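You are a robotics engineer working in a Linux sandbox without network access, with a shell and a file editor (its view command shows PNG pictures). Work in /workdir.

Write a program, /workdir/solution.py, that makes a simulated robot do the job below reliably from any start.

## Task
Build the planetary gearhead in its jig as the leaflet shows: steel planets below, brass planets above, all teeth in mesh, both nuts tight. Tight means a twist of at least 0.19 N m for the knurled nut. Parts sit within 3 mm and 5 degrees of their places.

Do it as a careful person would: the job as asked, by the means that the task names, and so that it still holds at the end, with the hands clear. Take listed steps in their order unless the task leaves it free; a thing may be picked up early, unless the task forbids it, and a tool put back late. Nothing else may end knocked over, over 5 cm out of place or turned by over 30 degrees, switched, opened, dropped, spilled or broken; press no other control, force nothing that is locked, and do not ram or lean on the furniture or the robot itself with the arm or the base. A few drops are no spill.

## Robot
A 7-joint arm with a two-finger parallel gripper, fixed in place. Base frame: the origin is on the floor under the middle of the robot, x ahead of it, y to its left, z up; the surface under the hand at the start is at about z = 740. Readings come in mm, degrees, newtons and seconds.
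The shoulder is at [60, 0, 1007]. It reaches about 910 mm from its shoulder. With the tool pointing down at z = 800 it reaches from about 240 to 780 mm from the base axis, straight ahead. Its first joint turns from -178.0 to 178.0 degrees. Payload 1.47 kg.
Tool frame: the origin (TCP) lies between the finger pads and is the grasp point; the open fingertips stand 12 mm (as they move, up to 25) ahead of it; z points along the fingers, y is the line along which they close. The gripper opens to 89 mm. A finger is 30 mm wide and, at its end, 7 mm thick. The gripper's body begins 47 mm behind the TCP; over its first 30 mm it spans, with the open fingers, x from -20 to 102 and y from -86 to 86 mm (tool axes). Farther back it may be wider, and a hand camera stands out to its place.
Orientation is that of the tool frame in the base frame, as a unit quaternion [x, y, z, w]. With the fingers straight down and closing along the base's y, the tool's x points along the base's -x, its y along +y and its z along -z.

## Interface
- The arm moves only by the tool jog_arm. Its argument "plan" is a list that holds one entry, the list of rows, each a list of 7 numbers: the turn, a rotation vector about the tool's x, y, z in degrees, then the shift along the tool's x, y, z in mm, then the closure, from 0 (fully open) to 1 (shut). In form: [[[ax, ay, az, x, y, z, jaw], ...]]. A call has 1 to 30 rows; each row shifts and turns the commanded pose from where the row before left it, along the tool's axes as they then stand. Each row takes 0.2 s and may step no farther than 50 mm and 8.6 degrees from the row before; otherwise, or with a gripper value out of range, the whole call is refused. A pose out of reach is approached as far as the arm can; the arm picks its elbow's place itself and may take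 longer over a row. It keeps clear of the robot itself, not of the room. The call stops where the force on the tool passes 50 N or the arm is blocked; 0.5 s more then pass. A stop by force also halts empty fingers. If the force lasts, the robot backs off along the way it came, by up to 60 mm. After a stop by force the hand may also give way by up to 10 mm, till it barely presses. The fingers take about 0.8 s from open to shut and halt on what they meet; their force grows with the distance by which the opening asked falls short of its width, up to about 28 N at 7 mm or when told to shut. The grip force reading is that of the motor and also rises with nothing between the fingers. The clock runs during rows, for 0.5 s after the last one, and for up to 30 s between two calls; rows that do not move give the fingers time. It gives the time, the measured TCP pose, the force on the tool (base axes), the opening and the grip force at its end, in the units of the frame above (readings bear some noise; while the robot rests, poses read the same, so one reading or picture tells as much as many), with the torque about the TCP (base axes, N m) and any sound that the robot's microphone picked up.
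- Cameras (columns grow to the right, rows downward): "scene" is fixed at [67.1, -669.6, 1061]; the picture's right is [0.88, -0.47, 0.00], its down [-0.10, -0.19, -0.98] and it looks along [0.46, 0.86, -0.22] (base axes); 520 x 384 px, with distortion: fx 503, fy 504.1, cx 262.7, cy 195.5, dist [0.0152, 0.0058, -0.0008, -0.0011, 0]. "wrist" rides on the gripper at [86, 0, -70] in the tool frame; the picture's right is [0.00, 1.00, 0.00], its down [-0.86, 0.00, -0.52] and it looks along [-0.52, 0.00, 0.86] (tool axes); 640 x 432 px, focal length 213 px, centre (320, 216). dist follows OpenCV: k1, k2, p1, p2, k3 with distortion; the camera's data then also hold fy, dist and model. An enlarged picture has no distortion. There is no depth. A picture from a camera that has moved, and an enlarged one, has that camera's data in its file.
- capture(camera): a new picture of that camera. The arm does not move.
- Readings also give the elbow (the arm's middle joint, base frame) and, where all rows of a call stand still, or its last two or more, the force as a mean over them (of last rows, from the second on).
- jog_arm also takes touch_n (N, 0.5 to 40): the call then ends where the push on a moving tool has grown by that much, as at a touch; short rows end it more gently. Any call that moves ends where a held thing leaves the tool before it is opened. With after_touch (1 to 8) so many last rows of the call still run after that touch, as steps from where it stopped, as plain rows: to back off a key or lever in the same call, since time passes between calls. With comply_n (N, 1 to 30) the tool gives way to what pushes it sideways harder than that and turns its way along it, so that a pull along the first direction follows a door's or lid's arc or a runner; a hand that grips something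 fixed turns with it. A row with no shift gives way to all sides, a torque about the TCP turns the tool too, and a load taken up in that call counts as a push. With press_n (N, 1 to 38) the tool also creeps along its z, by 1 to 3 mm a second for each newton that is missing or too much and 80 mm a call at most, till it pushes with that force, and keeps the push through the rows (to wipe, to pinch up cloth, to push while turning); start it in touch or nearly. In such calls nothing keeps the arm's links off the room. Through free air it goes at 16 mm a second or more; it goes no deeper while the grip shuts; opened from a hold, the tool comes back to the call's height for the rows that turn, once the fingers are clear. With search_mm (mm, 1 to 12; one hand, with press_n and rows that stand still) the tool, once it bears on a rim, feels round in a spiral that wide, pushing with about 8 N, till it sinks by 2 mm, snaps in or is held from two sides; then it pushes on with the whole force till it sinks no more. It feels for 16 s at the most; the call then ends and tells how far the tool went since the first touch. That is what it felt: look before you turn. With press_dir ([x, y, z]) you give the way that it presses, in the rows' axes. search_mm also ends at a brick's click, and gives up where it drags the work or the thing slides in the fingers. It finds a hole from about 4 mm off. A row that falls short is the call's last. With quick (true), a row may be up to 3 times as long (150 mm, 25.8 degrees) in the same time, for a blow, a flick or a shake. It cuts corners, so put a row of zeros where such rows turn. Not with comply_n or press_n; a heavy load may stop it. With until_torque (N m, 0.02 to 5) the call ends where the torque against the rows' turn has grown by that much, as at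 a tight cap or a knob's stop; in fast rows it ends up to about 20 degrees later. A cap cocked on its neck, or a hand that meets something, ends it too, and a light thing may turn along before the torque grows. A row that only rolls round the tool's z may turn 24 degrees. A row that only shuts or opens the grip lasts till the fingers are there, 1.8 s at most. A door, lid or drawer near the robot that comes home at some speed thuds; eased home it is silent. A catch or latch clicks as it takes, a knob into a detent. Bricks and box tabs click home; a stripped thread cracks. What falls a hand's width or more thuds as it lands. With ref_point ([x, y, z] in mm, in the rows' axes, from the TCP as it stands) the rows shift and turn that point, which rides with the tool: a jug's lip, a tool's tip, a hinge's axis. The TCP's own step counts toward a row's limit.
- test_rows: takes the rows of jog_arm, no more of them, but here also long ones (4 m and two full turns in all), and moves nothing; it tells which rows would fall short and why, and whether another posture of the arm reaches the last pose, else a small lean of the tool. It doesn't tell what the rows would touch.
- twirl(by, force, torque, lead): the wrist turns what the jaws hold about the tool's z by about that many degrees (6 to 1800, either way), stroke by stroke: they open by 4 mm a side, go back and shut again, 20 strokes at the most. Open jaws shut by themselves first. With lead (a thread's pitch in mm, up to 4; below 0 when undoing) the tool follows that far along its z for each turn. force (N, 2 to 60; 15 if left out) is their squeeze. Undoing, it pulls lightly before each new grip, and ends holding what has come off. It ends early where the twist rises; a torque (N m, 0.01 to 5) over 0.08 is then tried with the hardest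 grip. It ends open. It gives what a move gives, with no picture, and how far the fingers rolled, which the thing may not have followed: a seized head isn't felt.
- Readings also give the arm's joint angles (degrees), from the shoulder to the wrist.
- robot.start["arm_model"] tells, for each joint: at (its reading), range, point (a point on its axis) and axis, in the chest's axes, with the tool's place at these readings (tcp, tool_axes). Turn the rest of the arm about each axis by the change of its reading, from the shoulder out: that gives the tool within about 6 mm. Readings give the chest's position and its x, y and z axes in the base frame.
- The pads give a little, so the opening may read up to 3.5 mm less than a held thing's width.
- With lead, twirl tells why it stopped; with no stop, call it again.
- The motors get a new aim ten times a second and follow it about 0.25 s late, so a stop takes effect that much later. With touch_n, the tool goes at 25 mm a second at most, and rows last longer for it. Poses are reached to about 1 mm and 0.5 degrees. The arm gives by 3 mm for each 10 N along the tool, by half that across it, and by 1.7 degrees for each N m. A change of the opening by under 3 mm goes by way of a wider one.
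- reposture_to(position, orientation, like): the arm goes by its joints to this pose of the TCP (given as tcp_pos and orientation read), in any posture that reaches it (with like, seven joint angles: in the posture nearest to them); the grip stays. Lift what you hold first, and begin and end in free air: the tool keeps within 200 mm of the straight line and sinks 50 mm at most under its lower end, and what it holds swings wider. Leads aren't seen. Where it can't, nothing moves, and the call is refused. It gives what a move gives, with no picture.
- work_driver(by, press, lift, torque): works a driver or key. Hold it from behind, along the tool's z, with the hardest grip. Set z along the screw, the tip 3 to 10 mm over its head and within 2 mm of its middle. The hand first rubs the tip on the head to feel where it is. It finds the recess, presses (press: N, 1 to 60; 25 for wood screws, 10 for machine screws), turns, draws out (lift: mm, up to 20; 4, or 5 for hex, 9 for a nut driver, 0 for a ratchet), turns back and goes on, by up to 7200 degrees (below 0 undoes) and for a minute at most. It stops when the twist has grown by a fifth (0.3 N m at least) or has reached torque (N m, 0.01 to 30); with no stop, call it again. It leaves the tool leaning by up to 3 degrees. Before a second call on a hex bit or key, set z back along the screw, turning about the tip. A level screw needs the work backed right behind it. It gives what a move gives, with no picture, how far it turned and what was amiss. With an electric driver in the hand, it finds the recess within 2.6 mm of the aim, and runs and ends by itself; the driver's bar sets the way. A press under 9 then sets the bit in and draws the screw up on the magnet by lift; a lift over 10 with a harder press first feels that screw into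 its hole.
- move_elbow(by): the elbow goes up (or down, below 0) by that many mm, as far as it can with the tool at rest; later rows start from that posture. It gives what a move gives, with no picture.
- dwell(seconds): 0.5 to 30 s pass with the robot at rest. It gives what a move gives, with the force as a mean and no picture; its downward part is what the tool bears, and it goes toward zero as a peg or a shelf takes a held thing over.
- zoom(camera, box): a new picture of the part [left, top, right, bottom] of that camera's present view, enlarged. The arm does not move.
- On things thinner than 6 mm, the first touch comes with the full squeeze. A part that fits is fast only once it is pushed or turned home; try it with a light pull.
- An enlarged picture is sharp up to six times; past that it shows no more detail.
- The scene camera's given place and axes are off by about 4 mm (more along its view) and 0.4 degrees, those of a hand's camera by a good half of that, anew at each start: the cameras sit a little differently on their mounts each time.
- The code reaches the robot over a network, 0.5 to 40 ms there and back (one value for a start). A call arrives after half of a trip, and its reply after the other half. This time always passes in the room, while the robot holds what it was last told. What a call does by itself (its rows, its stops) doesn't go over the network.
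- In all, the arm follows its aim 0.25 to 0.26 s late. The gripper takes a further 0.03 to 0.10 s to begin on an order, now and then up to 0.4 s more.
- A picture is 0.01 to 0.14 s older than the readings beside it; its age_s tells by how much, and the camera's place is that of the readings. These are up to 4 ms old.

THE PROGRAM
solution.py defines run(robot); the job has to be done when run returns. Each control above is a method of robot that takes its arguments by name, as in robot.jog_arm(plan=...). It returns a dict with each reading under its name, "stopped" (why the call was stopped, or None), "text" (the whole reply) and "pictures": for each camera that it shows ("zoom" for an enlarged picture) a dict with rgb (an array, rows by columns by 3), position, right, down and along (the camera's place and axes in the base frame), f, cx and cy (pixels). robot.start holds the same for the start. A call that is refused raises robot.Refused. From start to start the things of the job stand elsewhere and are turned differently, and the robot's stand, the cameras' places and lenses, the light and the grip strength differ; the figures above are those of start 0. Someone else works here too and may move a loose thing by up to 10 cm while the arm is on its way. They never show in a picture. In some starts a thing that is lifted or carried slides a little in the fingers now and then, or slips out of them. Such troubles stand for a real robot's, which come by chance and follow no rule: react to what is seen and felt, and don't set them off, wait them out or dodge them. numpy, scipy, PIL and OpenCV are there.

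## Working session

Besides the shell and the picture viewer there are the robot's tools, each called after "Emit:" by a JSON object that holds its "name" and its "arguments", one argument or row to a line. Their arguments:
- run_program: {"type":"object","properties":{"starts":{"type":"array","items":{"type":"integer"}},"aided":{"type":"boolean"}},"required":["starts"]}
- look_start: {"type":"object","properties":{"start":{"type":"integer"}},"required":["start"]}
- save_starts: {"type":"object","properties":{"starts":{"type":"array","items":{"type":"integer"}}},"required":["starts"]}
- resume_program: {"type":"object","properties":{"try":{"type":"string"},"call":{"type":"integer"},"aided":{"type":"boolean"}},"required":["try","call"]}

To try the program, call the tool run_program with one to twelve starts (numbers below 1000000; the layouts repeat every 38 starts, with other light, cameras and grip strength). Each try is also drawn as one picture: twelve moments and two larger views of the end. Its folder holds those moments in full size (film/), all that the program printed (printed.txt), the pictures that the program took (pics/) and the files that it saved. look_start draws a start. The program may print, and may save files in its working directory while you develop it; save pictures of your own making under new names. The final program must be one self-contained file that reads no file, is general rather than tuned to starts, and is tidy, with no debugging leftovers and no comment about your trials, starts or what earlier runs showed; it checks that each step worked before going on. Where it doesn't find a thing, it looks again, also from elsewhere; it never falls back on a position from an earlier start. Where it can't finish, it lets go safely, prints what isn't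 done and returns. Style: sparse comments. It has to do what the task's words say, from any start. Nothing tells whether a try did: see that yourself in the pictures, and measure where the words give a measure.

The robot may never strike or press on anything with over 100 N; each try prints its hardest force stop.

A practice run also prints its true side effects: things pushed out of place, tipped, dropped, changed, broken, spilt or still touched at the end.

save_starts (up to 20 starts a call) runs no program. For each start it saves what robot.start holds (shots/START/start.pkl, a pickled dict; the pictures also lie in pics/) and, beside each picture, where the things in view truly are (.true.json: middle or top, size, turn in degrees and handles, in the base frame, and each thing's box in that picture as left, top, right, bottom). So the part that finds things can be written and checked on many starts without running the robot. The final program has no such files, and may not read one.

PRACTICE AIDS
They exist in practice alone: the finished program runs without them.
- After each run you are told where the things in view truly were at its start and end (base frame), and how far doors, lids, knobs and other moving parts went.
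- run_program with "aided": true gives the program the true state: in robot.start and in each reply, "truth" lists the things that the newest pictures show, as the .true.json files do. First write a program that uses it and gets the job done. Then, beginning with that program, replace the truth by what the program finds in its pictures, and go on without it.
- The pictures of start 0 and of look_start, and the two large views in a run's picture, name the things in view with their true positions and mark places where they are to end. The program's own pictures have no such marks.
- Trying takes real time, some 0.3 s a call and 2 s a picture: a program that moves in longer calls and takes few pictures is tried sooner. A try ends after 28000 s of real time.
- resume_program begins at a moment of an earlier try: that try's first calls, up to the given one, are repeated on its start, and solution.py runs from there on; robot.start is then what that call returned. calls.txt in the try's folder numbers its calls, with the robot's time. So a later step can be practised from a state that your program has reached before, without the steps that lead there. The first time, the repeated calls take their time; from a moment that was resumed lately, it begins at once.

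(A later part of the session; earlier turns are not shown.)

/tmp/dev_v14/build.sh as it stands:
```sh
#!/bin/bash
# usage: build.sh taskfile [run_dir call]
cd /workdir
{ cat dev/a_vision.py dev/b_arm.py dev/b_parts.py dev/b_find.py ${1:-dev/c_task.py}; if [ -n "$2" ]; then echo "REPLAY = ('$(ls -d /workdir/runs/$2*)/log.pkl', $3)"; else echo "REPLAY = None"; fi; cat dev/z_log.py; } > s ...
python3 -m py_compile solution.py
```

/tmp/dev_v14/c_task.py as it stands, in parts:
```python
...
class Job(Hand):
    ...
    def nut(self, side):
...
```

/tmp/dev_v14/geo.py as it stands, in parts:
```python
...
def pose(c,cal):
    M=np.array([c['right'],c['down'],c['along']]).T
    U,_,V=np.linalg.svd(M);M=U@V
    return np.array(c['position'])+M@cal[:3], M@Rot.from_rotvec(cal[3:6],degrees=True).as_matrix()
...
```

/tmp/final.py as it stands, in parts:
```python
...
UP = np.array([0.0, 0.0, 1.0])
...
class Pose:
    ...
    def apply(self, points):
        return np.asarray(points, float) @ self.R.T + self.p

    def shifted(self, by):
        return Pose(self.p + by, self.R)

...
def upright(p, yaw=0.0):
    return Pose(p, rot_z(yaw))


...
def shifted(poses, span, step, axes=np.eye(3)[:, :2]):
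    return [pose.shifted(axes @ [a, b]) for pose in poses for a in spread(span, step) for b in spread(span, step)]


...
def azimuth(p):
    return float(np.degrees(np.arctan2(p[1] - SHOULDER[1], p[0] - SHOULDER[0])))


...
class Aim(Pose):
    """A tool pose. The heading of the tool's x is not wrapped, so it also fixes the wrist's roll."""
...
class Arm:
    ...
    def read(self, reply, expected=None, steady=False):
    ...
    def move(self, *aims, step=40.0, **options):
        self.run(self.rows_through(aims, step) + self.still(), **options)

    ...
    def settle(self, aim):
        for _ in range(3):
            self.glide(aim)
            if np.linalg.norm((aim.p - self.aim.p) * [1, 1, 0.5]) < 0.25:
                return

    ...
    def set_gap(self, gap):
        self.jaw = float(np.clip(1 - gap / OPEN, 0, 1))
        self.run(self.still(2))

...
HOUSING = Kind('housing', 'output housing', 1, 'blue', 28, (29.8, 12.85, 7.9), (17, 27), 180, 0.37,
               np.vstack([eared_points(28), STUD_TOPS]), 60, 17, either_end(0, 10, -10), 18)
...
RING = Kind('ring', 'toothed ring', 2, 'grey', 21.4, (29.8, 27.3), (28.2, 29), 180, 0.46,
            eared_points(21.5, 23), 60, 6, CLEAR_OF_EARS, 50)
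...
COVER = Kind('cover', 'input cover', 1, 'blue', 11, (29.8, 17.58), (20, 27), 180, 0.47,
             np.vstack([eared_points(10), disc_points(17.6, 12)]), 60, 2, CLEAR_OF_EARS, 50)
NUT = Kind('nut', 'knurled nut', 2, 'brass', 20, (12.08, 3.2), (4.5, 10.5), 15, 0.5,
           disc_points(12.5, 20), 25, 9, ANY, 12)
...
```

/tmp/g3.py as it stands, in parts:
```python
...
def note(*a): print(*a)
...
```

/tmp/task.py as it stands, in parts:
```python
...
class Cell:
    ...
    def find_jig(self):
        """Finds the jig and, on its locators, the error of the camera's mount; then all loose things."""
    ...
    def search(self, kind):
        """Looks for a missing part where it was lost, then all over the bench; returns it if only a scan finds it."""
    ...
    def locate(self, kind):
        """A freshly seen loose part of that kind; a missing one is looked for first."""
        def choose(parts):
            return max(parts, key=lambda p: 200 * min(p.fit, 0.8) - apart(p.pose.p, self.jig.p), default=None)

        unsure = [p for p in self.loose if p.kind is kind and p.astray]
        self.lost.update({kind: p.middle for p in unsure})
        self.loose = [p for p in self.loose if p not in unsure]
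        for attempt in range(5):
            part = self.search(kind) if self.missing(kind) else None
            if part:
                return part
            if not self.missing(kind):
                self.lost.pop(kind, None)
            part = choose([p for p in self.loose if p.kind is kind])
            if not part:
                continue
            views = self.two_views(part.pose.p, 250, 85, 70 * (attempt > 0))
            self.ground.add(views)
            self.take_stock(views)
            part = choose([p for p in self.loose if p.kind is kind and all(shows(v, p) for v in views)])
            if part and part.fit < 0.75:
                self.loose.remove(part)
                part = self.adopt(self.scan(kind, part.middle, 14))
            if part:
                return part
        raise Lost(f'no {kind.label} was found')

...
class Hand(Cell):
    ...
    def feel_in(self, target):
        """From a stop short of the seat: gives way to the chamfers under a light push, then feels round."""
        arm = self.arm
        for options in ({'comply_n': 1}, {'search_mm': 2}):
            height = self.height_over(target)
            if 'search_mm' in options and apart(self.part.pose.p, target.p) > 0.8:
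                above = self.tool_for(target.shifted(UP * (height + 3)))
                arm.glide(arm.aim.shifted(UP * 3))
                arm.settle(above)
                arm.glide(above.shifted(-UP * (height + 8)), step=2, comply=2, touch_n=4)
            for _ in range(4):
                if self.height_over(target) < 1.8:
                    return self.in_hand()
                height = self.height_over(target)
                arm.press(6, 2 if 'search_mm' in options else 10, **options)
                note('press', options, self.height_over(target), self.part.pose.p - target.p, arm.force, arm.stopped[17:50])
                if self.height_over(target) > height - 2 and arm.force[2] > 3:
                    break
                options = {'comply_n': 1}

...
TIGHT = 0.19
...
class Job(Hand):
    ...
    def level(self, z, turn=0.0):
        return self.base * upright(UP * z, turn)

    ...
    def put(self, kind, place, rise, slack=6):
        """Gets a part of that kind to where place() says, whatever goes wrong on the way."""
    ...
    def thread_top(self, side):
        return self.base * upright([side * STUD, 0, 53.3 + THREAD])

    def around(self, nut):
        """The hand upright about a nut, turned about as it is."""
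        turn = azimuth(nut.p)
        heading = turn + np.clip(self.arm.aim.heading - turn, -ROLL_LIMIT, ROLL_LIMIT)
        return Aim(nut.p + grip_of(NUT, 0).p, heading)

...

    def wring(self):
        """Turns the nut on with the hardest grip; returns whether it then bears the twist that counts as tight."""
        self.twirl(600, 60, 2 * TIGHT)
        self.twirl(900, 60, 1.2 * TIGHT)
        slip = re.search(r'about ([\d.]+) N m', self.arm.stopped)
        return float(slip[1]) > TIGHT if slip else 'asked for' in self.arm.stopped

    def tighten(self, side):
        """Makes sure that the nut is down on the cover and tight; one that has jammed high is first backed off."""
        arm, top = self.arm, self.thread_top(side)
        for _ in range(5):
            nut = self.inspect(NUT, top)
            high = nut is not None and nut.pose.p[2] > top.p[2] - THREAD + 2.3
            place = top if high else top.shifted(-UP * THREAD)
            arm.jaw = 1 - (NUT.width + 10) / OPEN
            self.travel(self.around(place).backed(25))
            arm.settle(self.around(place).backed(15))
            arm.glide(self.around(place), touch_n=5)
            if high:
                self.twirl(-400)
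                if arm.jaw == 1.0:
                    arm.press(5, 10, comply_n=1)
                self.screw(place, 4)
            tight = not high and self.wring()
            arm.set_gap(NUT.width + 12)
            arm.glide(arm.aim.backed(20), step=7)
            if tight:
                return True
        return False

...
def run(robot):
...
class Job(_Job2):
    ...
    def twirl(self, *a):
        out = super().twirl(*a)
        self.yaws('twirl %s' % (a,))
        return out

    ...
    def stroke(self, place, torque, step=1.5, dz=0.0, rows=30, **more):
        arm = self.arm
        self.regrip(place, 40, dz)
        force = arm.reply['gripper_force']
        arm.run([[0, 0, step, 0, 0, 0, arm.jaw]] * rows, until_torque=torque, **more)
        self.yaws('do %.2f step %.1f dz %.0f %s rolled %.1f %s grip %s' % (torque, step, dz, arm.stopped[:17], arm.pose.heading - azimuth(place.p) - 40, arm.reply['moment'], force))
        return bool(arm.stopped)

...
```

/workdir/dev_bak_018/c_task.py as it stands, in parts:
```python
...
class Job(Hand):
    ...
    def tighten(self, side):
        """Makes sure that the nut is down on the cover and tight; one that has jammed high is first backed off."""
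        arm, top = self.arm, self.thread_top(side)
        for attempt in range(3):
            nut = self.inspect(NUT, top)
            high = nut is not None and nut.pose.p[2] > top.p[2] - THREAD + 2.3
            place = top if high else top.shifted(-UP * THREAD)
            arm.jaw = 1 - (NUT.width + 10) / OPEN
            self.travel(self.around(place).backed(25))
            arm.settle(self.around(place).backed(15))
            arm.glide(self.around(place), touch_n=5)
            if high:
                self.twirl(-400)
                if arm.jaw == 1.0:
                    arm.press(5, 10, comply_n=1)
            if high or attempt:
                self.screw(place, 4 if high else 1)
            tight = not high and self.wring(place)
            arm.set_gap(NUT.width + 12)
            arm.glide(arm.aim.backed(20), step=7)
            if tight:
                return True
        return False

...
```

```bash
cd /workdir; for s in 22 13; do echo == $s; grep -a 'twirl\|NUTS\|tight' runs/022_start$s/printed.txt | cut -c1-200; done
```

```text
== 22
[198] twirl [ 0.18 38.68 91.17] 38.1 ['fingers rolled: 1080.0', 'strokes: 7']
[199] NUTS twirl (1800,) [(114.0, [-280.0, 750.0]), (172.0, [39.0, 860.0])]
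[201] twirl [ 0.18 39.88 87.57] 38.1 ['fingers rolled: 670.0', 'strokes: 5']
[202] NUTS twirl (670.0,) [(114.0, [-280.0, 750.0]), (-138.0, [40.0, 858.0])]
[209] NUTS do 0.09 step 2.0 dz 0  rolled -60.0 [-0.01, 0.03, 0.02] grip 22.2 [(114.0, [-280.0, 750.0]), (162.0, [41.0, 858.0])]
[215] NUTS do 0.09 step 2.0 dz 0  rolled -59.7 [0.02, -0.04, 0.01] grip 21.4 [(114.0, [-280.0, 750.0]), (103.0, [40.0, 858.0])]
[221] NUTS do 0.09 step 2.0 dz 0  rolled -60.1 [-0.01, 0.01, -0.01] grip 21.7 [(114.0, [-280.0, 750.0]), (43.0, [40.0, 858.0])]
[227] NUTS do 0.09 step 2.0 dz 0  rolled -59.9 [-0.01, 0.0, 0.0] grip 21.6 [(114.0, [-280.0, 750.0]), (-17.0, [40.0, 857.0])]
[233] NUTS do 0.09 step 2.0 dz 0  rolled -60.3 [-0.04, -0.01, -0.02] grip 22.0 [(114.0, [-280.0, 750.0]), (-78.0, [41.0, 857.0])]
[240] NUTS do 0.09 step 2.0 dz 0  rolled -60.0 [0.02, 0.02, 0.01] grip 21.5 [(114.0, [-280.0, 750.0]), (-138.0, [41.0, 857.0])]
[246] NUTS do 0.09 step 2.0 dz 0 stopped in row 29 rolled -55.9 [-0.02, 0.0, -0.03] grip 21.8 [(114.0, [-280.0, 750.0]), (167.0, [41.0, 857.0])]
[252] NUTS do 0.09 step 1.0 dz 0 stopped in row 3: rolled -1.1 [-0.02, -0.01, -0.01] grip 21.7 [(114.0, [-280.0, 750.0]), (166.0, [41.0, 857.0])]
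[258] NUTS do 0.12 step 1.0 dz 0 stopped in row 7: rolled -5.4 [0.02, 0.0, -0.07] grip 21.6 [(114.0, [-280.0, 750.0]), (161.0, [41.0, 857.0])]
[264] NUTS do 0.15 step 1.0 dz 0 stopped in row 19 rolled -17.3 [-0.01, -0.02, -0.03] grip 21.8 [(114.0, [-280.0, 750.0]), (155.0, [41.0, 857.0])]
[270] NUTS do 0.17 step 1.0 dz 0 stopped in row 26 rolled -24.7 [0.04, -0.02, -0.01] grip 22.5 [(114.0, [-280.0, 750.0]), (150.0, [40.0, 857.0])]
[276] NUTS do 0.19 step 1.0 dz 0  rolled -29.6 [-0.11, -0.04, 0.13] grip 21.7 [(114.0, [-280.0, 750.0]), (146.0, [41.0, 857.0])]
[284] NUTS do 0.21 step 1.0 dz 0  rolled -29.8 [-0.01, 0.0, 0.13] grip 21.8 [(114.0, [-280.0, 750.0]), (144.0, [40.0, 857.0])]
[290] NUTS do 0.23 step 1.0 dz 0  rolled -29.8 [0.0, 0.0, 0.12] grip 22.1 [(114.0, [-280.0, 750.0]), (141.0, [41.0, 857.0])]
[296] NUTS do 0.25 step 1.0 dz 0  rolled -29.6 [0.04, -0.01, 0.12] grip 22.2 [(114.0, [-280.0, 750.0]), (139.0, [41.0, 857.0])]
[309] twirl [ 0.88 38.79 87.27] 38.1 ['fingers rolled: 600.0', 'strokes: 5']
[310] NUTS twirl (600, 60, 0.38) [(114.0, [-280.0, 750.0]), (136.0, [40.0, 857.0])]
[311] twirl [ 0.98 40.29 87.97] 38.1 ['fingers rolled: 681.0', 'strokes: 6']
[312] NUTS twirl (900, 60, 0.22799999999999998) [(114.0, [-280.0, 750.0]), (132.0, [40.0, 857.0])]
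[326] twirl [-0.62 39.59 86.57] 38.3 ['fingers rolled: 600.0', 'strokes: 5']
[327] NUTS twirl (600, 60, 0.38) [(114.0, [-280.0, 750.0]), (130.0, [40.0, 857.0])]
[328] twirl [-0.02 39.19 87.27] 38.3 ['fingers rolled: 759.0', 'strokes: 7']
[329] NUTS twirl (900, 60, 0.22799999999999998) [(114.0, [-280.0, 750.0]), (128.0, [40.0, 857.0])]
[339] twirl [ 0.08 39.99 86.57] 38.1 ['fingers rolled: 600.0', 'strokes: 5']
[340] NUTS twirl (600, 60, 0.38) [(114.0, [-280.0, 750.0]), (126.0, [40.0, 857.0])]
[341] twirl [ 2.38 39.09 88.97] 38.1 ['fingers rolled: 810.0', 'strokes: 7']
[342] NUTS twirl (900, 60, 0.22799999999999998) [(114.0, [-280.0, 750.0]), (124.0, [40.0, 857.0])]
[354] twirl [-0.33 39.59 87.26] 38.0 ['fingers rolled: 600.0', 'strokes: 5']
[355] NUTS twirl (600, 60, 0.38) [(114.0, [-280.0, 750.0]), (123.0, [40.0, 857.0])]
[356] twirl [ 0.47 41.19 87.76] 38.0 ['fingers rolled: 880.0', 'strokes: 7']
[357] NUTS twirl (900, 60, 0.22799999999999998) [(114.0, [-280.0, 750.0]), (121.0, [41.0, 857.0])]
[367] twirl [ 0.26 38.79 87.16] 38.2 ['fingers rolled: 600.0', 'strokes: 4']
[368] NUTS twirl (600, 60, 0.38) [(114.0, [-280.0, 750.0]), (120.0, [39.0, 857.0])]
[369] twirl [ 0.36 39.29 86.66] 38.2 ['fingers rolled: 720.0', 'strokes: 6']
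[370] NUTS twirl (900, 60, 0.22799999999999998) [(114.0, [-280.0, 750.0]), (119.0, [40.0, 857.0])]
[372] tight False
[395] twirl [ -1.32 -41.12  91.56] 38.0 ['fingers rolled: 1070.0', 'strokes: 7']
[396] NUTS twirl (1800,) [(153.0, [-40.0, 860.0]), (119.0, [40.0, 857.0])]
[398] twirl [ -0.82 -41.32  88.06] 38.0 ['fingers rolled: 680.0', 'strokes: 5']
[399] NUTS twirl (680.0,) [(-167.0, [-41.0, 858.0]), (119.0, [39.0, 857.0])]
[405] NUTS do 0.09 step 2.0 dz 0  rolled -60.0 [0.03, -0.02, 0.0] grip 21.7 [(133.0, [-40.0, 858.0]), (119.0, [40.0, 857.0])]
[411] NUTS do 0.09 step 2.0 dz 0  rolled -59.8 [0.02, -0.02, 0.0] grip 21.5 [(74.0, [-40.0, 858.0]), (119.0, [40.0, 857.0])]
[419] NUTS do 0.09 step 2.0 dz 0  rolled -59.8 [0.03, -0.03, 0.02] grip 22.5 [(14.0, [-40.0, 858.0]), (119.0, [40.0, 857.0])]
[427] NUTS do 0.09 step 2.0 dz 0  rolled -59.9 [-0.03, 0.0, 0.05] grip 22.1 [(-46.0, [-40.0, 857.0]), (119.0, [40.0, 857.0])]
[434] NUTS do 0.09 step 2.0 dz 0  rolled -59.9 [0.01, 0.01, 0.0] grip 21.7 [(-106.0, [-40.0, 857.0]), (119.0, [40.0, 857.0])]
[441] NUTS do 0.09 step 2.0 dz 0  rolled -60.1 [-0.05, -0.06, 0.0] grip 21.9 [(-166.0, [-40.0, 857.0]), (119.0, [40.0, 857.0])]
[447] NUTS do 0.09 step 2.0 dz 0 stopped in row 25 rolled -48.0 [0.02, -0.02, -0.01] grip 21.9 [(146.0, [-40.0, 857.0]), (120.0, [40.0, 857.0])]
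[453] NUTS do 0.09 step 1.0 dz 0 stopped in row 3: rolled -1.0 [-0.01, 0.0, -0.02] grip 21.7 [(145.0, [-40.0, 857.0]), (120.0, [40.0, 857.0])]
[459] NUTS do 0.12 step 1.0 dz 0 stopped in row 9: rolled -7.5 [0.01, -0.01, -0.08] grip 21.9 [(138.0, [-40.0, 857.0]), (119.0, [40.0, 857.0])]
[465] NUTS do 0.15 step 1.0 dz 0 stopped in row 6: rolled -4.7 [0.01, 0.03, -0.11] grip 21.9 [(133.0, [-40.0, 857.0]), (119.0, [40.0, 857.0])]
[471] NUTS do 0.17 step 1.0 dz 0 stopped in row 15 rolled -13.1 [0.0, -0.02, -0.1] grip 21.9 [(130.0, [-40.0, 857.0]), (119.0, [40.0, 857.0])]
[478] NUTS do 0.19 step 1.0 dz 0  rolled -29.8 [-0.01, 0.01, 0.07] grip 21.5 [(127.0, [-40.0, 857.0]), (119.0, [40.0, 857.0])]
[484] NUTS do 0.21 step 1.0 dz 0  rolled -29.7 [-0.06, -0.01, 0.1] grip 21.8 [(124.0, [-40.0, 857.0]), (119.0, [40.0, 857.0])]
[492] NUTS do 0.23 step 1.0 dz 0  rolled -29.9 [-0.07, 0.04, 0.1] grip 22.3 [(121.0, [-40.0, 857.0]), (119.0, [40.0, 857.0])]
[499] NUTS do 0.25 step 1.0 dz 0  rolled -29.8 [0.02, -0.01, 0.12] grip 21.6 [(119.0, [-40.0, 857.0]), (119.0, [40.0, 857.0])]
[510] NUTS do 0.24 step 1.0 dz 0  rolled -29.9 [-0.01, -0.03, 0.13] grip 21.9 [(117.0, [-40.0, 857.0]), (119.0, [40.0, 857.0])]
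[516] NUTS do 0.24 step 4.0 dz 0  rolled -79.9 [-0.07, -0.01, 0.07] grip 21.7 [(116.0, [-39.0, 857.0]), (119.0, [41.0, 857.0])]
[522] NUTS do 0.24 step 1.0 dz -3  rolled -29.9 [-0.02, -0.04, 0.1] grip 22.3 [(114.0, [-40.0, 857.0]), (119.0, [40.0, 857.0])]
[528] NUTS do 0.24 step 4.0 dz -3  rolled -80.2 [-0.05, -0.03, 0.18] grip 22.0 [(112.0, [-40.0, 857.0]), (119.0, [40.0, 857.0])]
[536] NUTS do 0.24 step 1.0 dz 3  rolled -29.7 [-0.03, 0.0, 0.18] grip 21.8 [(111.0, [-40.0, 857.0]), (119.0, [40.0, 857.0])]
[542] NUTS do 0.24 step 4.0 dz 3  rolled -79.8 [-0.02, 0.01, 0.17] grip 21.8 [(109.0, [-40.0, 857.0]), (119.0, [40.0, 857.0])]
[548] NUTS do 0.24 step 1.0 dz 6  rolled -29.7 [0.02, -0.01, 0.07] grip 21.8 [(108.0, [-40.0, 857.0]), (119.0, [40.0, 857.0])]
[554] NUTS do 0.24 step 4.0 dz 6  rolled -79.7 [-0.01, 0.04, 0.16] grip 21.8 [(107.0, [-40.0, 857.0]), (119.0, [40.0, 857.0])]
[560] NUTS do 0.17 step 2.0 dz 0 stopped in row 7: rolled -11.9 [-0.03, -0.02, -0.09] grip 22.0 [(107.0, [-40.0, 857.0]), (119.0, [40.0, 857.0])]
[566] NUTS do 0.19 step 2.0 dz 0 stopped in row 8: rolled -13.1 [0.0, 0.0, 0.03] grip 21.4 [(107.0, [-40.0, 857.0]), (119.0, [40.0, 857.0])]
[574] NUTS do 0.20 step 2.0 dz 0  rolled -59.8 [-0.01, -0.02, 0.12] grip 22.0 [(105.0, [-40.0, 857.0]), (119.0, [40.0, 857.0])]
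[580] NUTS do 0.21 step 2.0 dz 0 stopped in row 9: rolled -16.9 [-0.01, 0.01, -0.11] grip 21.9 [(105.0, [-40.0, 857.0]), (119.0, [40.0, 857.0])]
[586] NUTS do 0.22 step 2.0 dz 0  rolled -59.6 [-0.02, -0.03, 0.14] grip 21.1 [(104.0, [-40.0, 857.0]), (119.0, [40.0, 857.0])]
[592] NUTS do 0.23 step 2.0 dz 0  rolled -60.2 [-0.05, 0.02, 0.16] grip 21.8 [(103.0, [-40.0, 857.0]), (119.0, [40.0, 857.0])]
[598] twirl [ -0.72 -40.32  87.06] 38.0 ['fingers rolled: 430.0', 'strokes: 7', 'stopped: the twist at the wrist rose to the torque asked for']
[599] NUTS twirl (450, 60, 0.19) [(101.0, [-40.0, 857.0]), (120.0, [40.0, 857.0])]
[600] twirl [ -0.82 -41.22  86.96] 38.0 ['fingers rolled: 387.0', 'strokes: 5', 'stopped: the twist at the wrist rose to the torque asked for']
[601] NUTS twirl (450, 60, 0.2) [(100.0, [-40.0, 857.0]), (119.0, [40.0, 857.0])]
[602] twirl [ -0.72 -40.82  86.96] 38.0 ['fingers rolled: 47.0', 'strokes: 2', 'stopped: the twist at the wrist rose to the torque asked for']
[603] NUTS twirl (450, 60, 0.21) [(99.0, [-40.0, 857.0]), (120.0, [40.0, 857.0])]
[604] twirl [ -0.32 -40.52  86.96] 38.0 ['fingers rolled: 450.0', 'strokes: 3']
[605] NUTS twirl (450, 60, 0.228) [(98.0, [-41.0, 857.0]), (120.0, [39.0, 857.0])]
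== 13
[183] twirl [ 0.24 39.54 90.41] 37.7 ['fingers rolled: 1060.0', 'strokes: 7']
[184] NUTS twirl (1800,) [(139.0, [-167.0, 750.0]), (151.0, [90.0, 860.0])]
[186] twirl [-0.46 39.14 87.61] 37.7 ['fingers rolled: 690.0', 'strokes: 5']
[187] NUTS twirl (690.0,) [(139.0, [-167.0, 750.0]), (-179.0, [90.0, 858.0])]
[195] NUTS do 0.09 step 2.0 dz 0  rolled -60.0 [0.02, -0.04, 0.01] grip 21.2 [(139.0, [-167.0, 750.0]), (121.0, [90.0, 858.0])]
[201] NUTS do 0.09 step 2.0 dz 0  rolled -59.9 [-0.02, -0.04, 0.03] grip 21.4 [(139.0, [-167.0, 750.0]), (61.0, [90.0, 858.0])]
[207] NUTS do 0.09 step 2.0 dz 0  rolled -59.8 [0.04, 0.02, 0.06] grip 20.5 [(139.0, [-167.0, 750.0]), (1.0, [91.0, 858.0])]
[214] NUTS do 0.09 step 2.0 dz 0  rolled -60.0 [-0.01, 0.0, 0.02] grip 20.9 [(139.0, [-167.0, 750.0]), (-59.0, [91.0, 857.0])]
[220] NUTS do 0.09 step 2.0 dz 0  rolled -59.9 [0.01, 0.0, 0.02] grip 21.2 [(139.0, [-167.0, 750.0]), (-119.0, [91.0, 857.0])]
[226] NUTS do 0.09 step 2.0 dz 0  rolled -60.0 [0.0, 0.0, 0.01] grip 21.0 [(139.0, [-167.0, 750.0]), (-178.0, [91.0, 857.0])]
[233] NUTS do 0.09 step 2.0 dz 0 stopped in row 30 rolled -59.0 [0.0, -0.04, -0.05] grip 20.7 [(139.0, [-167.0, 750.0]), (123.0, [91.0, 857.0])]
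[241] NUTS do 0.09 step 1.0 dz 0 stopped in row 3: rolled -1.0 [-0.02, 0.01, -0.05] grip 21.3 [(139.0, [-167.0, 750.0]), (122.0, [91.0, 857.0])]
[247] NUTS do 0.12 step 1.0 dz 0 stopped in row 9: rolled -7.3 [-0.01, 0.03, 0.0] grip 20.9 [(139.0, [-167.0, 750.0]), (116.0, [90.0, 857.0])]
[253] NUTS do 0.15 step 1.0 dz 0 stopped in row 8: rolled -6.1 [0.01, 0.05, 0.04] grip 20.7 [(139.0, [-167.0, 750.0]), (110.0, [91.0, 857.0])]
[259] NUTS do 0.17 step 1.0 dz 0 stopped in row 17 rolled -16.0 [0.04, 0.08, 0.05] grip 20.6 [(139.0, [-167.0, 750.0]), (101.0, [91.0, 857.0])]
[267] NUTS do 0.19 step 1.0 dz 0 stopped in row 20 rolled -17.9 [-0.02, -0.04, -0.04] grip 21.0 [(139.0, [-167.0, 750.0]), (99.0, [91.0, 857.0])]
[273] NUTS do 0.21 step 1.0 dz 0  rolled -29.6 [-0.01, 0.0, 0.08] grip 20.4 [(139.0, [-167.0, 750.0]), (96.0, [91.0, 857.0])]
[280] NUTS do 0.23 step 1.0 dz 0  rolled -29.6 [-0.02, -0.04, 0.1] grip 20.7 [(139.0, [-167.0, 750.0]), (94.0, [91.0, 857.0])]
[287] NUTS do 0.25 step 1.0 dz 0  rolled -29.6 [-0.06, 0.04, 0.11] grip 21.0 [(139.0, [-167.0, 750.0]), (91.0, [91.0, 857.0])]
[298] twirl [ 0.84 39.44 86.71] 38.1 ['fingers rolled: 600.0', 'strokes: 5']
[299] NUTS twirl (600, 60, 0.38) [(139.0, [-167.0, 750.0]), (88.0, [90.0, 857.0])]
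[300] twirl [ 0.84 38.94 87.11] 38.1 ['fingers rolled: 363.0', 'strokes: 5', 'stopped: the twist at the wrist rose to the torque asked for']
[301] NUTS twirl (900, 60, 0.22799999999999998) [(139.0, [-167.0, 750.0]), (87.0, [90.0, 857.0])]
[303] tight True
[322] twirl [ -0.76 -41.58  88.91] 38.1 ['fingers rolled: 1050.0', 'strokes: 7']
[323] NUTS twirl (1800,) [(-168.0, [9.0, 860.0]), (86.0, [90.0, 857.0])]
[327] twirl [ -0.06 -41.18  87.61] 38.1 ['fingers rolled: 700.0', 'strokes: 5']
[328] NUTS twirl (700.0,) [(-148.0, [10.0, 858.0]), (86.0, [90.0, 857.0])]
[336] NUTS do 0.09 step 2.0 dz 0  rolled -60.2 [-0.02, 0.01, 0.05] grip 20.6 [(152.0, [10.0, 858.0]), (86.0, [90.0, 857.0])]
[343] NUTS do 0.09 step 2.0 dz 0  rolled -60.1 [0.03, -0.03, 0.01] grip 20.8 [(92.0, [10.0, 858.0]), (86.0, [90.0, 857.0])]
[349] NUTS do 0.09 step 2.0 dz 0  rolled -59.9 [0.0, 0.04, -0.02] grip 20.8 [(33.0, [10.0, 858.0]), (87.0, [90.0, 857.0])]
[356] NUTS do 0.09 step 2.0 dz 0  rolled -60.1 [0.04, -0.01, 0.05] grip 20.6 [(-27.0, [10.0, 858.0]), (87.0, [90.0, 857.0])]
[362] NUTS do 0.09 step 2.0 dz 0  rolled -59.8 [0.0, -0.01, 0.03] grip 21.2 [(-87.0, [11.0, 857.0]), (87.0, [91.0, 857.0])]
[368] NUTS do 0.09 step 2.0 dz 0  rolled -60.1 [-0.02, 0.04, 0.02] grip 21.1 [(-147.0, [10.0, 857.0]), (87.0, [90.0, 857.0])]
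[374] NUTS do 0.09 step 2.0 dz 0 stopped in row 26 rolled -50.2 [0.01, -0.04, -0.09] grip 21.2 [(163.0, [10.0, 857.0]), (87.0, [90.0, 857.0])]
[381] NUTS do 0.09 step 1.0 dz 0 stopped in row 3: rolled -1.2 [-0.02, -0.01, -0.01] grip 20.9 [(162.0, [10.0, 857.0]), (87.0, [90.0, 857.0])]
[387] NUTS do 0.12 step 1.0 dz 0 stopped in row 3: rolled -1.2 [0.05, 0.0, -0.04] grip 21.2 [(161.0, [10.0, 857.0]), (87.0, [90.0, 857.0])]
[393] NUTS do 0.15 step 1.0 dz 0 stopped in row 18 rolled -16.3 [-0.06, -0.04, -0.07] grip 20.7 [(154.0, [10.0, 857.0]), (87.0, [90.0, 857.0])]
[399] NUTS do 0.17 step 1.0 dz 0 stopped in row 24 rolled -21.6 [0.0, 0.02, 0.0] grip 20.7 [(151.0, [10.0, 857.0]), (86.0, [90.0, 857.0])]
[405] NUTS do 0.19 step 1.0 dz 0  rolled -29.6 [0.0, -0.04, 0.1] grip 21.3 [(147.0, [10.0, 857.0]), (86.0, [90.0, 857.0])]
[411] NUTS do 0.21 step 1.0 dz 0  rolled -29.6 [-0.01, 0.0, 0.14] grip 20.9 [(144.0, [10.0, 857.0]), (86.0, [90.0, 857.0])]
[417] NUTS do 0.23 step 1.0 dz 0  rolled -29.7 [0.0, 0.01, 0.19] grip 20.7 [(142.0, [10.0, 857.0]), (86.0, [90.0, 857.0])]
[424] NUTS do 0.25 step 1.0 dz 0  rolled -29.9 [-0.05, -0.02, 0.13] grip 21.5 [(140.0, [10.0, 857.0]), (86.0, [90.0, 857.0])]
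[436] NUTS do 0.24 step 1.0 dz 0  rolled -29.9 [0.01, 0.03, 0.1] grip 20.9 [(138.0, [10.0, 857.0]), (86.0, [90.0, 857.0])]
[442] NUTS do 0.24 step 4.0 dz 0  rolled -79.7 [0.05, -0.01, 0.13] grip 21.0 [(136.0, [10.0, 857.0]), (86.0, [90.0, 857.0])]
[449] NUTS do 0.24 step 1.0 dz -3  rolled -29.7 [-0.11, -0.09, 0.12] grip 21.0 [(134.0, [10.0, 857.0]), (86.0, [90.0, 857.0])]
[457] NUTS do 0.24 step 4.0 dz -3  rolled -79.6 [0.01, 0.03, 0.09] grip 21.1 [(133.0, [10.0, 857.0]), (86.0, [90.0, 857.0])]
[464] NUTS do 0.24 step 1.0 dz 3  rolled -29.6 [-0.02, -0.01, 0.11] grip 20.8 [(131.0, [10.0, 857.0]), (86.0, [90.0, 857.0])]
[471] NUTS do 0.24 step 4.0 dz 3  rolled -80.1 [-0.01, -0.05, 0.1] grip 20.9 [(130.0, [10.0, 857.0]), (86.0, [90.0, 857.0])]
[479] NUTS do 0.24 step 1.0 dz 6  rolled -29.8 [-0.02, -0.03, 0.14] grip 20.6 [(128.0, [10.0, 857.0]), (86.0, [90.0, 857.0])]
[485] NUTS do 0.24 step 4.0 dz 6  rolled -79.9 [-0.05, 0.04, 0.15] grip 20.6 [(127.0, [10.0, 857.0]), (86.0, [90.0, 857.0])]
[493] NUTS do 0.17 step 2.0 dz 0 stopped in row 2: rolled -1.2 [0.0, -0.01, -0.08] grip 21.1 [(128.0, [10.0, 857.0]), (87.0, [90.0, 857.0])]
[500] NUTS do 0.19 step 2.0 dz 0  rolled -59.7 [-0.05, -0.04, 0.18] grip 20.9 [(126.0, [11.0, 857.0]), (86.0, [91.0, 857.0])]
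[506] NUTS do 0.20 step 2.0 dz 0 stopped in row 3: rolled -1.2 [0.0, -0.03, -0.07] grip 21.1 [(127.0, [10.0, 857.0]), (87.0, [90.0, 857.0])]
[514] NUTS do 0.21 step 2.0 dz 0  rolled -59.7 [-0.03, 0.0, 0.14] grip 21.0 [(125.0, [11.0, 857.0]), (86.0, [91.0, 857.0])]
[520] NUTS do 0.22 step 2.0 dz 0 stopped in row 3: rolled -3.0 [0.03, -0.02, -0.05] grip 20.9 [(125.0, [10.0, 857.0]), (87.0, [90.0, 857.0])]
[526] NUTS do 0.23 step 2.0 dz 0  rolled -59.9 [-0.01, 0.05, 0.13] grip 20.6 [(124.0, [11.0, 857.0]), (87.0, [91.0, 857.0])]
[531] twirl [  0.44 -40.38  87.31] 37.9 ['fingers rolled: 24.0', 'strokes: 2', 'stopped: the twist at the wrist rose to the torque asked for']
[532] NUTS twirl (450, 60, 0.19) [(125.0, [10.0, 857.0]), (88.0, [90.0, 857.0])]
[533] twirl [  0.04 -40.18  87.61] 37.9 ['fingers rolled: 450.0', 'strokes: 6']
[534] NUTS twirl (450, 60, 0.2) [(121.0, [10.0, 857.0]), (87.0, [90.0, 857.0])]
[535] twirl [ -2.96 -39.88  87.71] 37.9 ['fingers rolled: 431.0', 'strokes: 6']
[536] NUTS twirl (450, 60, 0.21) [(119.0, [10.0, 857.0]), (87.0, [90.0, 857.0])]
[537] twirl [ -0.36 -40.98  88.01] 37.9 ['fingers rolled: 450.0', 'strokes: 5']
[538] NUTS twirl (450, 60, 0.228) [(118.0, [10.0, 857.0]), (87.0, [90.0, 857.0])]
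```

```bash
cd /workdir && python3 - <<'E'
s=open('dev/c_task.py').read()
a=s[s.index("    def wring(self):"):s.index("    def tighten(self, side):")]
b='''    def stroke(self, nut):
        """A slow turn with the hardest grip, which works the nut on even where the fingers slip."""
        arm, start = self.arm, Aim(self.around(nut).p, azimuth(nut.p) + 40)
        arm.set_gap(NUT.width + 10)
        arm.move(start)
        arm.settle(start)
        arm.set_gap(0)
        arm.run([[0, 0, 2, 0, 0, 0, arm.jaw]] * 30, until_torque=1.4 * TIGHT)

    def wring(self, nut):
        """Turns the nut home; returns whether it then bears the twist that counts as tight."""
        self.twirl(600, 60, 2 * TIGHT)
        for _ in range(8):
            self.stroke(nut)
        self.twirl(900, 60, TIGHT)
        slip = re.search(r'about ([\\d.]+) N m', self.arm.stopped)
        return float(slip[1]) >= TIGHT if slip else 'asked for' in self.arm.stopped

'''
s=s.replace(a,b).replace("self.wring()","self.wring(place)")
a="""        arm, top = self.arm, self.thread_top(side)
        for _ in range(5):"""
assert a in s
s=s.replace(a,a.replace('range(5)','range(4)'))
open('dev/c_task.py','w').write(s)
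E
cat > dev/t9.py <<'E'


_Job2 = Job


class Job(_Job2):
    def measure_stage(self, *a):
        pass

    def yaws(self, tag):
        seen = self.robot.capture(camera='scene')['truth']
        note('NUTS', tag, [(t['yaw'], t['centre'][1:]) for t in seen if 'nut' in t['name']])

    def twirl(self, *a):
        out = super().twirl(*a)
        self.yaws('twirl %s' % (a,))
        return out

    def stroke(self, nut):
        super().stroke(nut)
        self.yaws('stroke %s grip %s F %s' % (self.arm.stopped[:17], self.arm.reply['gripper_force'], self.arm.force))

    def build(self):
        self.find_jig()
        housing = self.put(HOUSING, lambda: self.jig.shifted(UP * 26), 22)
        self.base = upright(housing.pose.apply(UP * 28), housing.pose.yaw)
        self.put(RING, lambda: self.level(0), 72)
        self.put(RING, lambda: self.level(21.5), 51)
        self.put(COVER, lambda: self.level(43), 29)
        for side in (1, -1):
            self.put(NUT, lambda: self.thread_top(side), 14, 0)
        note('tight', [self.tighten(side) for side in (1, -1)])
        print('\n' * 2500)
E
cat dev/c_task.py dev/t9.py > /tmp/task.py; dev/build.sh /tmp/task.py; python3 dev/undef.py
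```

```text
(no output)
```

Emit:
{"name": "run_program", "arguments": {
  "starts": [22,20],
  "aided": true
}}

```text
start 22: the program ran to its end; ended at 1349 s after 379 calls; force stops 0; side effects: none; picture: runs/023_start22/film.png
truly, at the start (base frame, mm): output housing middle [759.0, 167.0, 788.0], turned 165.0 degrees; output carrier middle [561.0, 60.0, 772.0], turned -165.0 degrees; middle carrier middle [840.0, -1.0, 756.0], turned -3.0 degrees; sun gear middle [595.0, 335.0, 756.0], turned 16.0 degrees; steel planet gear middle [593.0, -233.0, 746.0], turned -146.0 degrees; steel planet gear middle [676.0, 95.0, 746.0], turned 129.0 degrees; steel planet gear middle [438.0, -299.0, 746.0], turned -50.0 degrees; toothed ring middle [689.0, -155.0, 751.0], turned 64.0 degrees; brass planet gear middle [531.0, -12.0, 746.0], turned 100.0 degrees; brass planet gear middle [463.0, -80.0, 746.0], turned 104.0 degrees; brass planet gear middle [609.0, -373.0, 746.0], turned 164.0 degrees; toothed ring middle [556.0, -150.0, 751.0], turned 83.0 degrees; input cover middle [822.0, 280.0, 746.0], turned -48.0 degrees; knurled nut middle [551.0, -280.0, 750.0], turned 114.0 degrees; knurled nut middle [535.0, -59.0, 750.0], turned 110.0 degrees; carrier stand middle [615.0, 195.0, 752.0], turned -90.0 degrees
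truly, at the end (base frame, mm): output housing middle [640.0, 0.0, 813.0], turned 89.0 degrees; output carrier middle [561.0, 60.0, 772.0], turned -165.0 degrees; middle carrier middle [840.0, -1.0, 756.0], turned -3.0 degrees; sun gear middle [595.0, 335.0, 756.0], turned 16.0 degrees; steel planet gear middle [593.0, -233.0, 746.0], turned -146.0 degrees; steel planet gear middle [676.0, 95.0, 746.0], turned 129.0 degrees; steel planet gear middle [438.0, -299.0, 746.0], turned -50.0 degrees; toothed ring middle [640.0, 0.0, 805.0], turned 89.0 degrees; brass planet gear middle [531.0, -12.0, 746.0], turned 100.0 degrees; brass planet gear middle [463.0, -80.0, 746.0], turned 104.0 degrees; brass planet gear middle [609.0, -373.0, 746.0], turned 164.0 degrees; toothed ring middle [640.0, 0.0, 826.0], turned -91.0 degrees; input cover middle [640.0, 0.0, 843.0], turned -91.0 degrees; knurled nut middle [640.0, 40.0, 857.0], turned 97.0 degrees; knurled nut middle [640.0, -40.0, 857.0], turned 119.0 degrees; carrier stand middle [615.0, 195.0, 752.0], turned -90.0 degrees



























































































































































































































































































































































































































































































































































































































































































































































































































































































































































































































































































































































































































































































































































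




















































































































































































































































































































































































































































































































































































































































































































































































































































































































































































































































































































































































































real 2306 s, cpu 80

start 20: the program ran to its end; ended at 1112 s after 332 calls; force stops 0; side effects: none; picture: runs/023_start20/film.png
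truly, at the start (base frame, mm): output housing middle [661.0, 205.0, 788.0], turned 6.0 degrees; output carrier middle [673.0, 317.0, 772.0], turned 148.0 degrees; middle carrier middle [413.0, 252.0, 756.0], turned -69.0 degrees; sun gear middle [420.0, 375.0, 756.0], turned -87.0 degrees; steel planet gear middle [391.0, -174.0, 746.0], turned -82.0 degrees; steel planet gear middle [575.0, -286.0, 746.0], turned 95.0 degrees; steel planet gear middle [404.0, -70.0, 746.0], turned -156.0 degrees; toothed ring middle [719.0, -7.0, 751.0], turned -18.0 degrees; brass planet gear middle [460.0, 63.0, 746.0], turned 170.0 degrees; brass planet gear middle [393.0, 60.0, 746.0], turned 129.0 degrees; brass planet gear middle [373.0, -3.0, 746.0], turned 125.0 degrees; toothed ring middle [662.0, -321.0, 751.0], turned 150.0 degrees; input cover middle [374.0, 188.0, 746.0], turned -166.0 degrees; knurled nut middle [344.0, -197.0, 750.0], turned 162.0 degrees; knurled nut middle [657.0, -81.0, 750.0], turned -14.0 degrees; carrier stand middle [515.0, 245.0, 752.0], turned -90.0 degrees
truly, at the end (base frame, mm): output housing middle [540.0, 50.0, 813.0], turned 90.0 degrees; output carrier middle [673.0, 317.0, 772.0], turned 148.0 degrees; middle carrier middle [413.0, 252.0, 756.0], turned -69.0 degrees; sun gear middle [420.0, 375.0, 756.0], turned -87.0 degrees; steel planet gear middle [391.0, -174.0, 746.0], turned -82.0 degrees; steel planet gear middle [575.0, -286.0, 746.0], turned 95.0 degrees; steel planet gear middle [404.0, -70.0, 746.0], turned -156.0 degrees; toothed ring middle [540.0, 50.0, 805.0], turned -90.0 degrees; brass planet gear middle [460.0, 63.0, 746.0], turned 170.0 degrees; brass planet gear middle [393.0, 60.0, 746.0], turned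 129.0 degrees; brass planet gear middle [373.0, -3.0, 746.0], turned 125.0 degrees; toothed ring middle [540.0, 50.0, 826.0], turned -90.0 degrees; input cover middle [540.0, 50.0, 843.0], turned -90.0 degrees; knurled nut middle [540.0, 10.0, 857.0], turned 135.0 degrees; knurled nut middle [540.0, 90.0, 857.0], turned -43.0 degrees; carrier stand middle [515.0, 245.0, 752.0], turned -90.0 degrees













































































































































































































































































































































































































































































































































































































































































































































































































































































































































































































































































































































































































































































































































































































































































































































































































































































































































































































































































































































































































































































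


































































































































































































































































































































































































































































































real 1942 s, cpu 63
```

```bash
cd /workdir; for s in 22 20; do echo == $s; grep -a 'twirl \[\|NUTS\|tight\|Mishap' runs/023_start$s/printed.txt | cut -c1-170; done
```

```text
== 22
[190] twirl [ -0.63 -40.15  89.67] 38.0 ['fingers rolled: 1070.0', 'strokes: 7']
[191] NUTS twirl (1800,) [(114.0, [-280.0, 750.0]), (-179.0, [-40.0, 860.0])]
[192] twirl [ -1.13 -39.45  87.87] 38.0 ['fingers rolled: 1080.0', 'strokes: 7']
[193] NUTS twirl (1800,) [(114.0, [-280.0, 750.0]), (-180.0, [-40.0, 857.0])]
[194] twirl [ -0.43 -39.45  88.07] 38.5 ['fingers rolled: 439.0', 'strokes: 7']
[195] NUTS twirl (1800,) [(114.0, [-280.0, 750.0]), (130.0, [-40.0, 857.0])]
[196] twirl [ -0.03 -39.55  88.47] 38.0 ['fingers rolled: 597.0', 'strokes: 8']
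[197] NUTS twirl (1800,) [(114.0, [-280.0, 750.0]), (126.0, [-41.0, 857.0])]
[221] twirl [ 0.17 40.84 89.97] 38.0 ['fingers rolled: 1080.0', 'strokes: 7']
[222] NUTS twirl (1800,) [(141.0, [40.0, 860.0]), (127.0, [-40.0, 857.0])]
[223] twirl [-0.13 41.04 88.17] 38.0 ['fingers rolled: 880.0', 'strokes: 6']
[224] NUTS twirl (1800,) [(-17.0, [40.0, 858.0]), (127.0, [-40.0, 857.0])]
[225] twirl [ 0.17 41.14 88.37] 38.0 ['fingers rolled: 271.0', 'strokes: 4', 'stopped: it turns too hard, or the strokes slip, at about 0.22 N m']
[226] NUTS twirl (1800,) [(127.0, [40.0, 857.0]), (127.0, [-40.0, 857.0])]
[236] twirl [  0.07 -39.06  94.37] 38.0 ['fingers rolled: -400.0', 'strokes: 3']
[237] NUTS twirl (-400,) [(128.0, [40.0, 857.0]), (131.0, [-40.0, 857.0])]
[238] twirl [ -1.53 -39.76  96.87] 38.0 ['fingers rolled: 593.0', 'strokes: 7', 'stopped: it turns too hard, or the strokes slip, at about 0.19 N m']
[239] NUTS twirl (1800,) [(127.0, [40.0, 857.0]), (129.0, [-40.0, 857.0])]
[250] twirl [ -2.33 -39.46  87.57] 38.3 ['fingers rolled: 600.0', 'strokes: 4']
[251] NUTS twirl (600, 60, 0.38) [(127.0, [40.0, 857.0]), (126.0, [-40.0, 857.0])]
[258] NUTS stroke  grip 21.8 F [ 0.8 -1.   0.2] [(127.0, [40.0, 857.0]), (125.0, [-40.0, 857.0])]
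[265] NUTS stroke  grip 21.8 F [-0.4 -1.1  0.7] [(127.0, [40.0, 857.0]), (124.0, [-40.0, 857.0])]
[271] NUTS stroke  grip 22.0 F [-0.2 -2.4  0.8] [(127.0, [39.0, 857.0]), (123.0, [-41.0, 857.0])]
[278] NUTS stroke  grip 22.1 F [ 0.5 -2.7  2. ] [(127.0, [40.0, 857.0]), (123.0, [-40.0, 857.0])]
[284] NUTS stroke  grip 21.6 F [ 1.3 -1.4 -0.2] [(127.0, [39.0, 857.0]), (122.0, [-41.0, 857.0])]
[291] NUTS stroke  grip 21.9 F [ 1.1 -2.4 -0.3] [(127.0, [40.0, 857.0]), (121.0, [-40.0, 857.0])]
[297] NUTS stroke  grip 21.7 F [ 0.7 -2.6 -0.4] [(127.0, [40.0, 857.0]), (121.0, [-40.0, 857.0])]
[303] NUTS stroke  grip 22.2 F [ 0.7 -1.1 -0.3] [(127.0, [40.0, 857.0]), (120.0, [-40.0, 857.0])]
[304] twirl [ -0.43 -40.16  87.37] 38.0 ['fingers rolled: 422.0', 'strokes: 5', 'stopped: the twist at the wrist rose to the torque asked for']
[305] NUTS twirl (900, 60, 0.19) [(128.0, [39.0, 857.0]), (120.0, [-41.0, 857.0])]
[317] twirl [ 0.37 39.74 88.07] 37.9 ['fingers rolled: 600.0', 'strokes: 5']
[318] NUTS twirl (600, 60, 0.38) [(111.0, [40.0, 857.0]), (119.0, [-40.0, 857.0])]
[326] NUTS stroke  grip 21.9 F [ 0.1  1.2 -2.1] [(110.0, [40.0, 857.0]), (119.0, [-40.0, 857.0])]
[332] NUTS stroke  grip 21.9 F [ 0.8  0.9 -0.3] [(108.0, [40.0, 857.0]), (119.0, [-40.0, 857.0])]
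[340] NUTS stroke  grip 21.9 F [ 1.7  1.  -0.2] [(107.0, [40.0, 857.0]), (119.0, [-40.0, 857.0])]
[348] NUTS stroke  grip 21.5 F [-1.1  0.2 -0.4] [(105.0, [40.0, 857.0]), (119.0, [-40.0, 857.0])]
[354] NUTS stroke  grip 21.9 F [-0.5 -0.8 -0.3] [(104.0, [40.0, 857.0]), (119.0, [-40.0, 857.0])]
[360] NUTS stroke  grip 21.7 F [-0.3  0.5  0.2] [(102.0, [40.0, 857.0]), (119.0, [-40.0, 857.0])]
[366] NUTS stroke  grip 21.9 F [0.6 0.4 0.6] [(101.0, [40.0, 857.0]), (119.0, [-40.0, 857.0])]
[374] NUTS stroke  grip 21.5 F [-2.   1.8  0. ] [(99.0, [40.0, 857.0]), (119.0, [-40.0, 857.0])]
[375] twirl [ 1.37 41.14 88.07] 38.3 ['fingers rolled: 640.0', 'strokes: 8', 'stopped: the twist at the wrist rose to the torque asked for']
[376] NUTS twirl (900, 60, 0.19) [(97.0, [40.0, 857.0]), (119.0, [-40.0, 857.0])]
[378] tight [True, True]
== 20
[162] twirl [ 1.23 41.13 90.08] 37.5 ['fingers rolled: 1060.0', 'strokes: 7']
[163] NUTS twirl (1800,) [(162.0, [-197.0, 750.0]), (36.0, [90.0, 860.0])]
[165] twirl [ 0.73 40.83 86.68] 37.5 ['fingers rolled: 900.0', 'strokes: 6']
[166] NUTS twirl (1800,) [(162.0, [-197.0, 750.0]), (-141.0, [91.0, 858.0])]
[167] twirl [ 0.93 39.13 86.88] 37.0 ['fingers rolled: 445.0', 'strokes: 7']
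[168] NUTS twirl (1800,) [(162.0, [-197.0, 750.0]), (-29.0, [90.0, 857.0])]
[169] twirl [ 0.53 39.53 87.58] 37.9 ['fingers rolled: 283.0', 'strokes: 7', 'stopped: it turns too hard, or the strokes slip, at about 0.25 N m']
[170] NUTS twirl (1800,) [(162.0, [-197.0, 750.0]), (-32.0, [90.0, 857.0])]
[191] twirl [  0.23 -39.48  90.99] 37.9 ['fingers rolled: 1060.0', 'strokes: 7']
[192] NUTS twirl (1800,) [(-152.0, [11.0, 860.0]), (-32.0, [91.0, 857.0])]
[194] twirl [  0.23 -40.38  86.99] 37.9 ['fingers rolled: 900.0', 'strokes: 6']
[195] NUTS twirl (1800,) [(29.0, [9.0, 858.0]), (-32.0, [90.0, 857.0])]
[196] twirl [  0.23 -40.38  87.39] 38.3 ['fingers rolled: 363.0', 'strokes: 7', 'stopped: it turns too hard, or the strokes slip, at about 0.24 N m']
[197] NUTS twirl (1800,) [(150.0, [10.0, 857.0]), (-32.0, [90.0, 857.0])]
[207] twirl [ 0.63 40.22 87.29] 38.6 ['fingers rolled: 600.0', 'strokes: 5']
[208] NUTS twirl (600, 60, 0.38) [(150.0, [10.0, 857.0]), (-35.0, [90.0, 857.0])]
[214] NUTS stroke  grip 27.7 F [1.2 1.2 0. ] [(150.0, [10.0, 857.0]), (-36.0, [90.0, 857.0])]
[221] NUTS stroke  grip 28.2 F [-0.1  2.3  2.1] [(150.0, [10.0, 857.0]), (-38.0, [90.0, 857.0])]
[228] NUTS stroke  grip 28.1 F [1.9 3.  0.1] [(150.0, [10.0, 857.0]), (-39.0, [90.0, 857.0])]
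[234] NUTS stroke  grip 28.4 F [-0.2  3.3  0.1] [(150.0, [10.0, 857.0]), (-40.0, [90.0, 857.0])]
[240] NUTS stroke  grip 27.3 F [0.3 3.4 0.4] [(150.0, [10.0, 857.0]), (-41.0, [90.0, 857.0])]
[248] NUTS stroke  grip 27.3 F [ 0.1  2.5 -0.3] [(150.0, [10.0, 857.0]), (-42.0, [90.0, 857.0])]
[254] NUTS stroke  grip 28.2 F [-1.7  3.7  0.2] [(150.0, [10.0, 857.0]), (-43.0, [90.0, 857.0])]
[261] NUTS stroke  grip 28.1 F [-3.1  0.1  1.1] [(150.0, [10.0, 857.0]), (-44.0, [90.0, 857.0])]
[262] twirl [-0.87 40.92 87.19] 37.9 ['fingers rolled: 8.0', 'strokes: 2', 'stopped: the twist at the wrist rose to the torque asked for']
[263] NUTS twirl (900, 60, 0.19) [(150.0, [10.0, 857.0]), (-43.0, [90.0, 857.0])]
[273] twirl [ -0.17 -40.19  87.69] 38.0 ['fingers rolled: 600.0', 'strokes: 5']
[274] NUTS twirl (600, 60, 0.38) [(146.0, [9.0, 857.0]), (-44.0, [89.0, 857.0])]
[280] NUTS stroke  grip 27.3 F [ 2.4 -0.5 -0.1] [(145.0, [10.0, 857.0]), (-44.0, [90.0, 857.0])]
[288] NUTS stroke  grip 28.2 F [ 1.6 -0.4  0.8] [(143.0, [10.0, 857.0]), (-44.0, [90.0, 857.0])]
[294] NUTS stroke  grip 27.8 F [ 3.5 -0.5 -1. ] [(141.0, [10.0, 857.0]), (-44.0, [90.0, 857.0])]
[300] NUTS stroke  grip 27.6 F [ 0.9 -0.7  0.2] [(140.0, [10.0, 857.0]), (-44.0, [90.0, 857.0])]
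[307] NUTS stroke  grip 27.9 F [-0.1 -0.6 -0.3] [(139.0, [10.0, 857.0]), (-44.0, [89.0, 857.0])]
[313] NUTS stroke  grip 27.8 F [ 0.9 -1.2  0.2] [(137.0, [9.0, 857.0]), (-44.0, [89.0, 857.0])]
[321] NUTS stroke  grip 27.4 F [-1.9  0.4  0.6] [(136.0, [10.0, 857.0]), (-44.0, [90.0, 857.0])]
[327] NUTS stroke  grip 27.5 F [ 0.2 -0.1 -0.6] [(135.0, [10.0, 857.0]), (-44.0, [90.0, 857.0])]
[328] twirl [  0.53 -39.49  87.09] 37.5 ['fingers rolled: 150.0', 'strokes: 4', 'stopped: the twist at the wrist rose to the torque asked for']
[329] NUTS twirl (900, 60, 0.19) [(135.0, [10.0, 857.0]), (-43.0, [90.0, 857.0])]
[331] tight [True, True]
```

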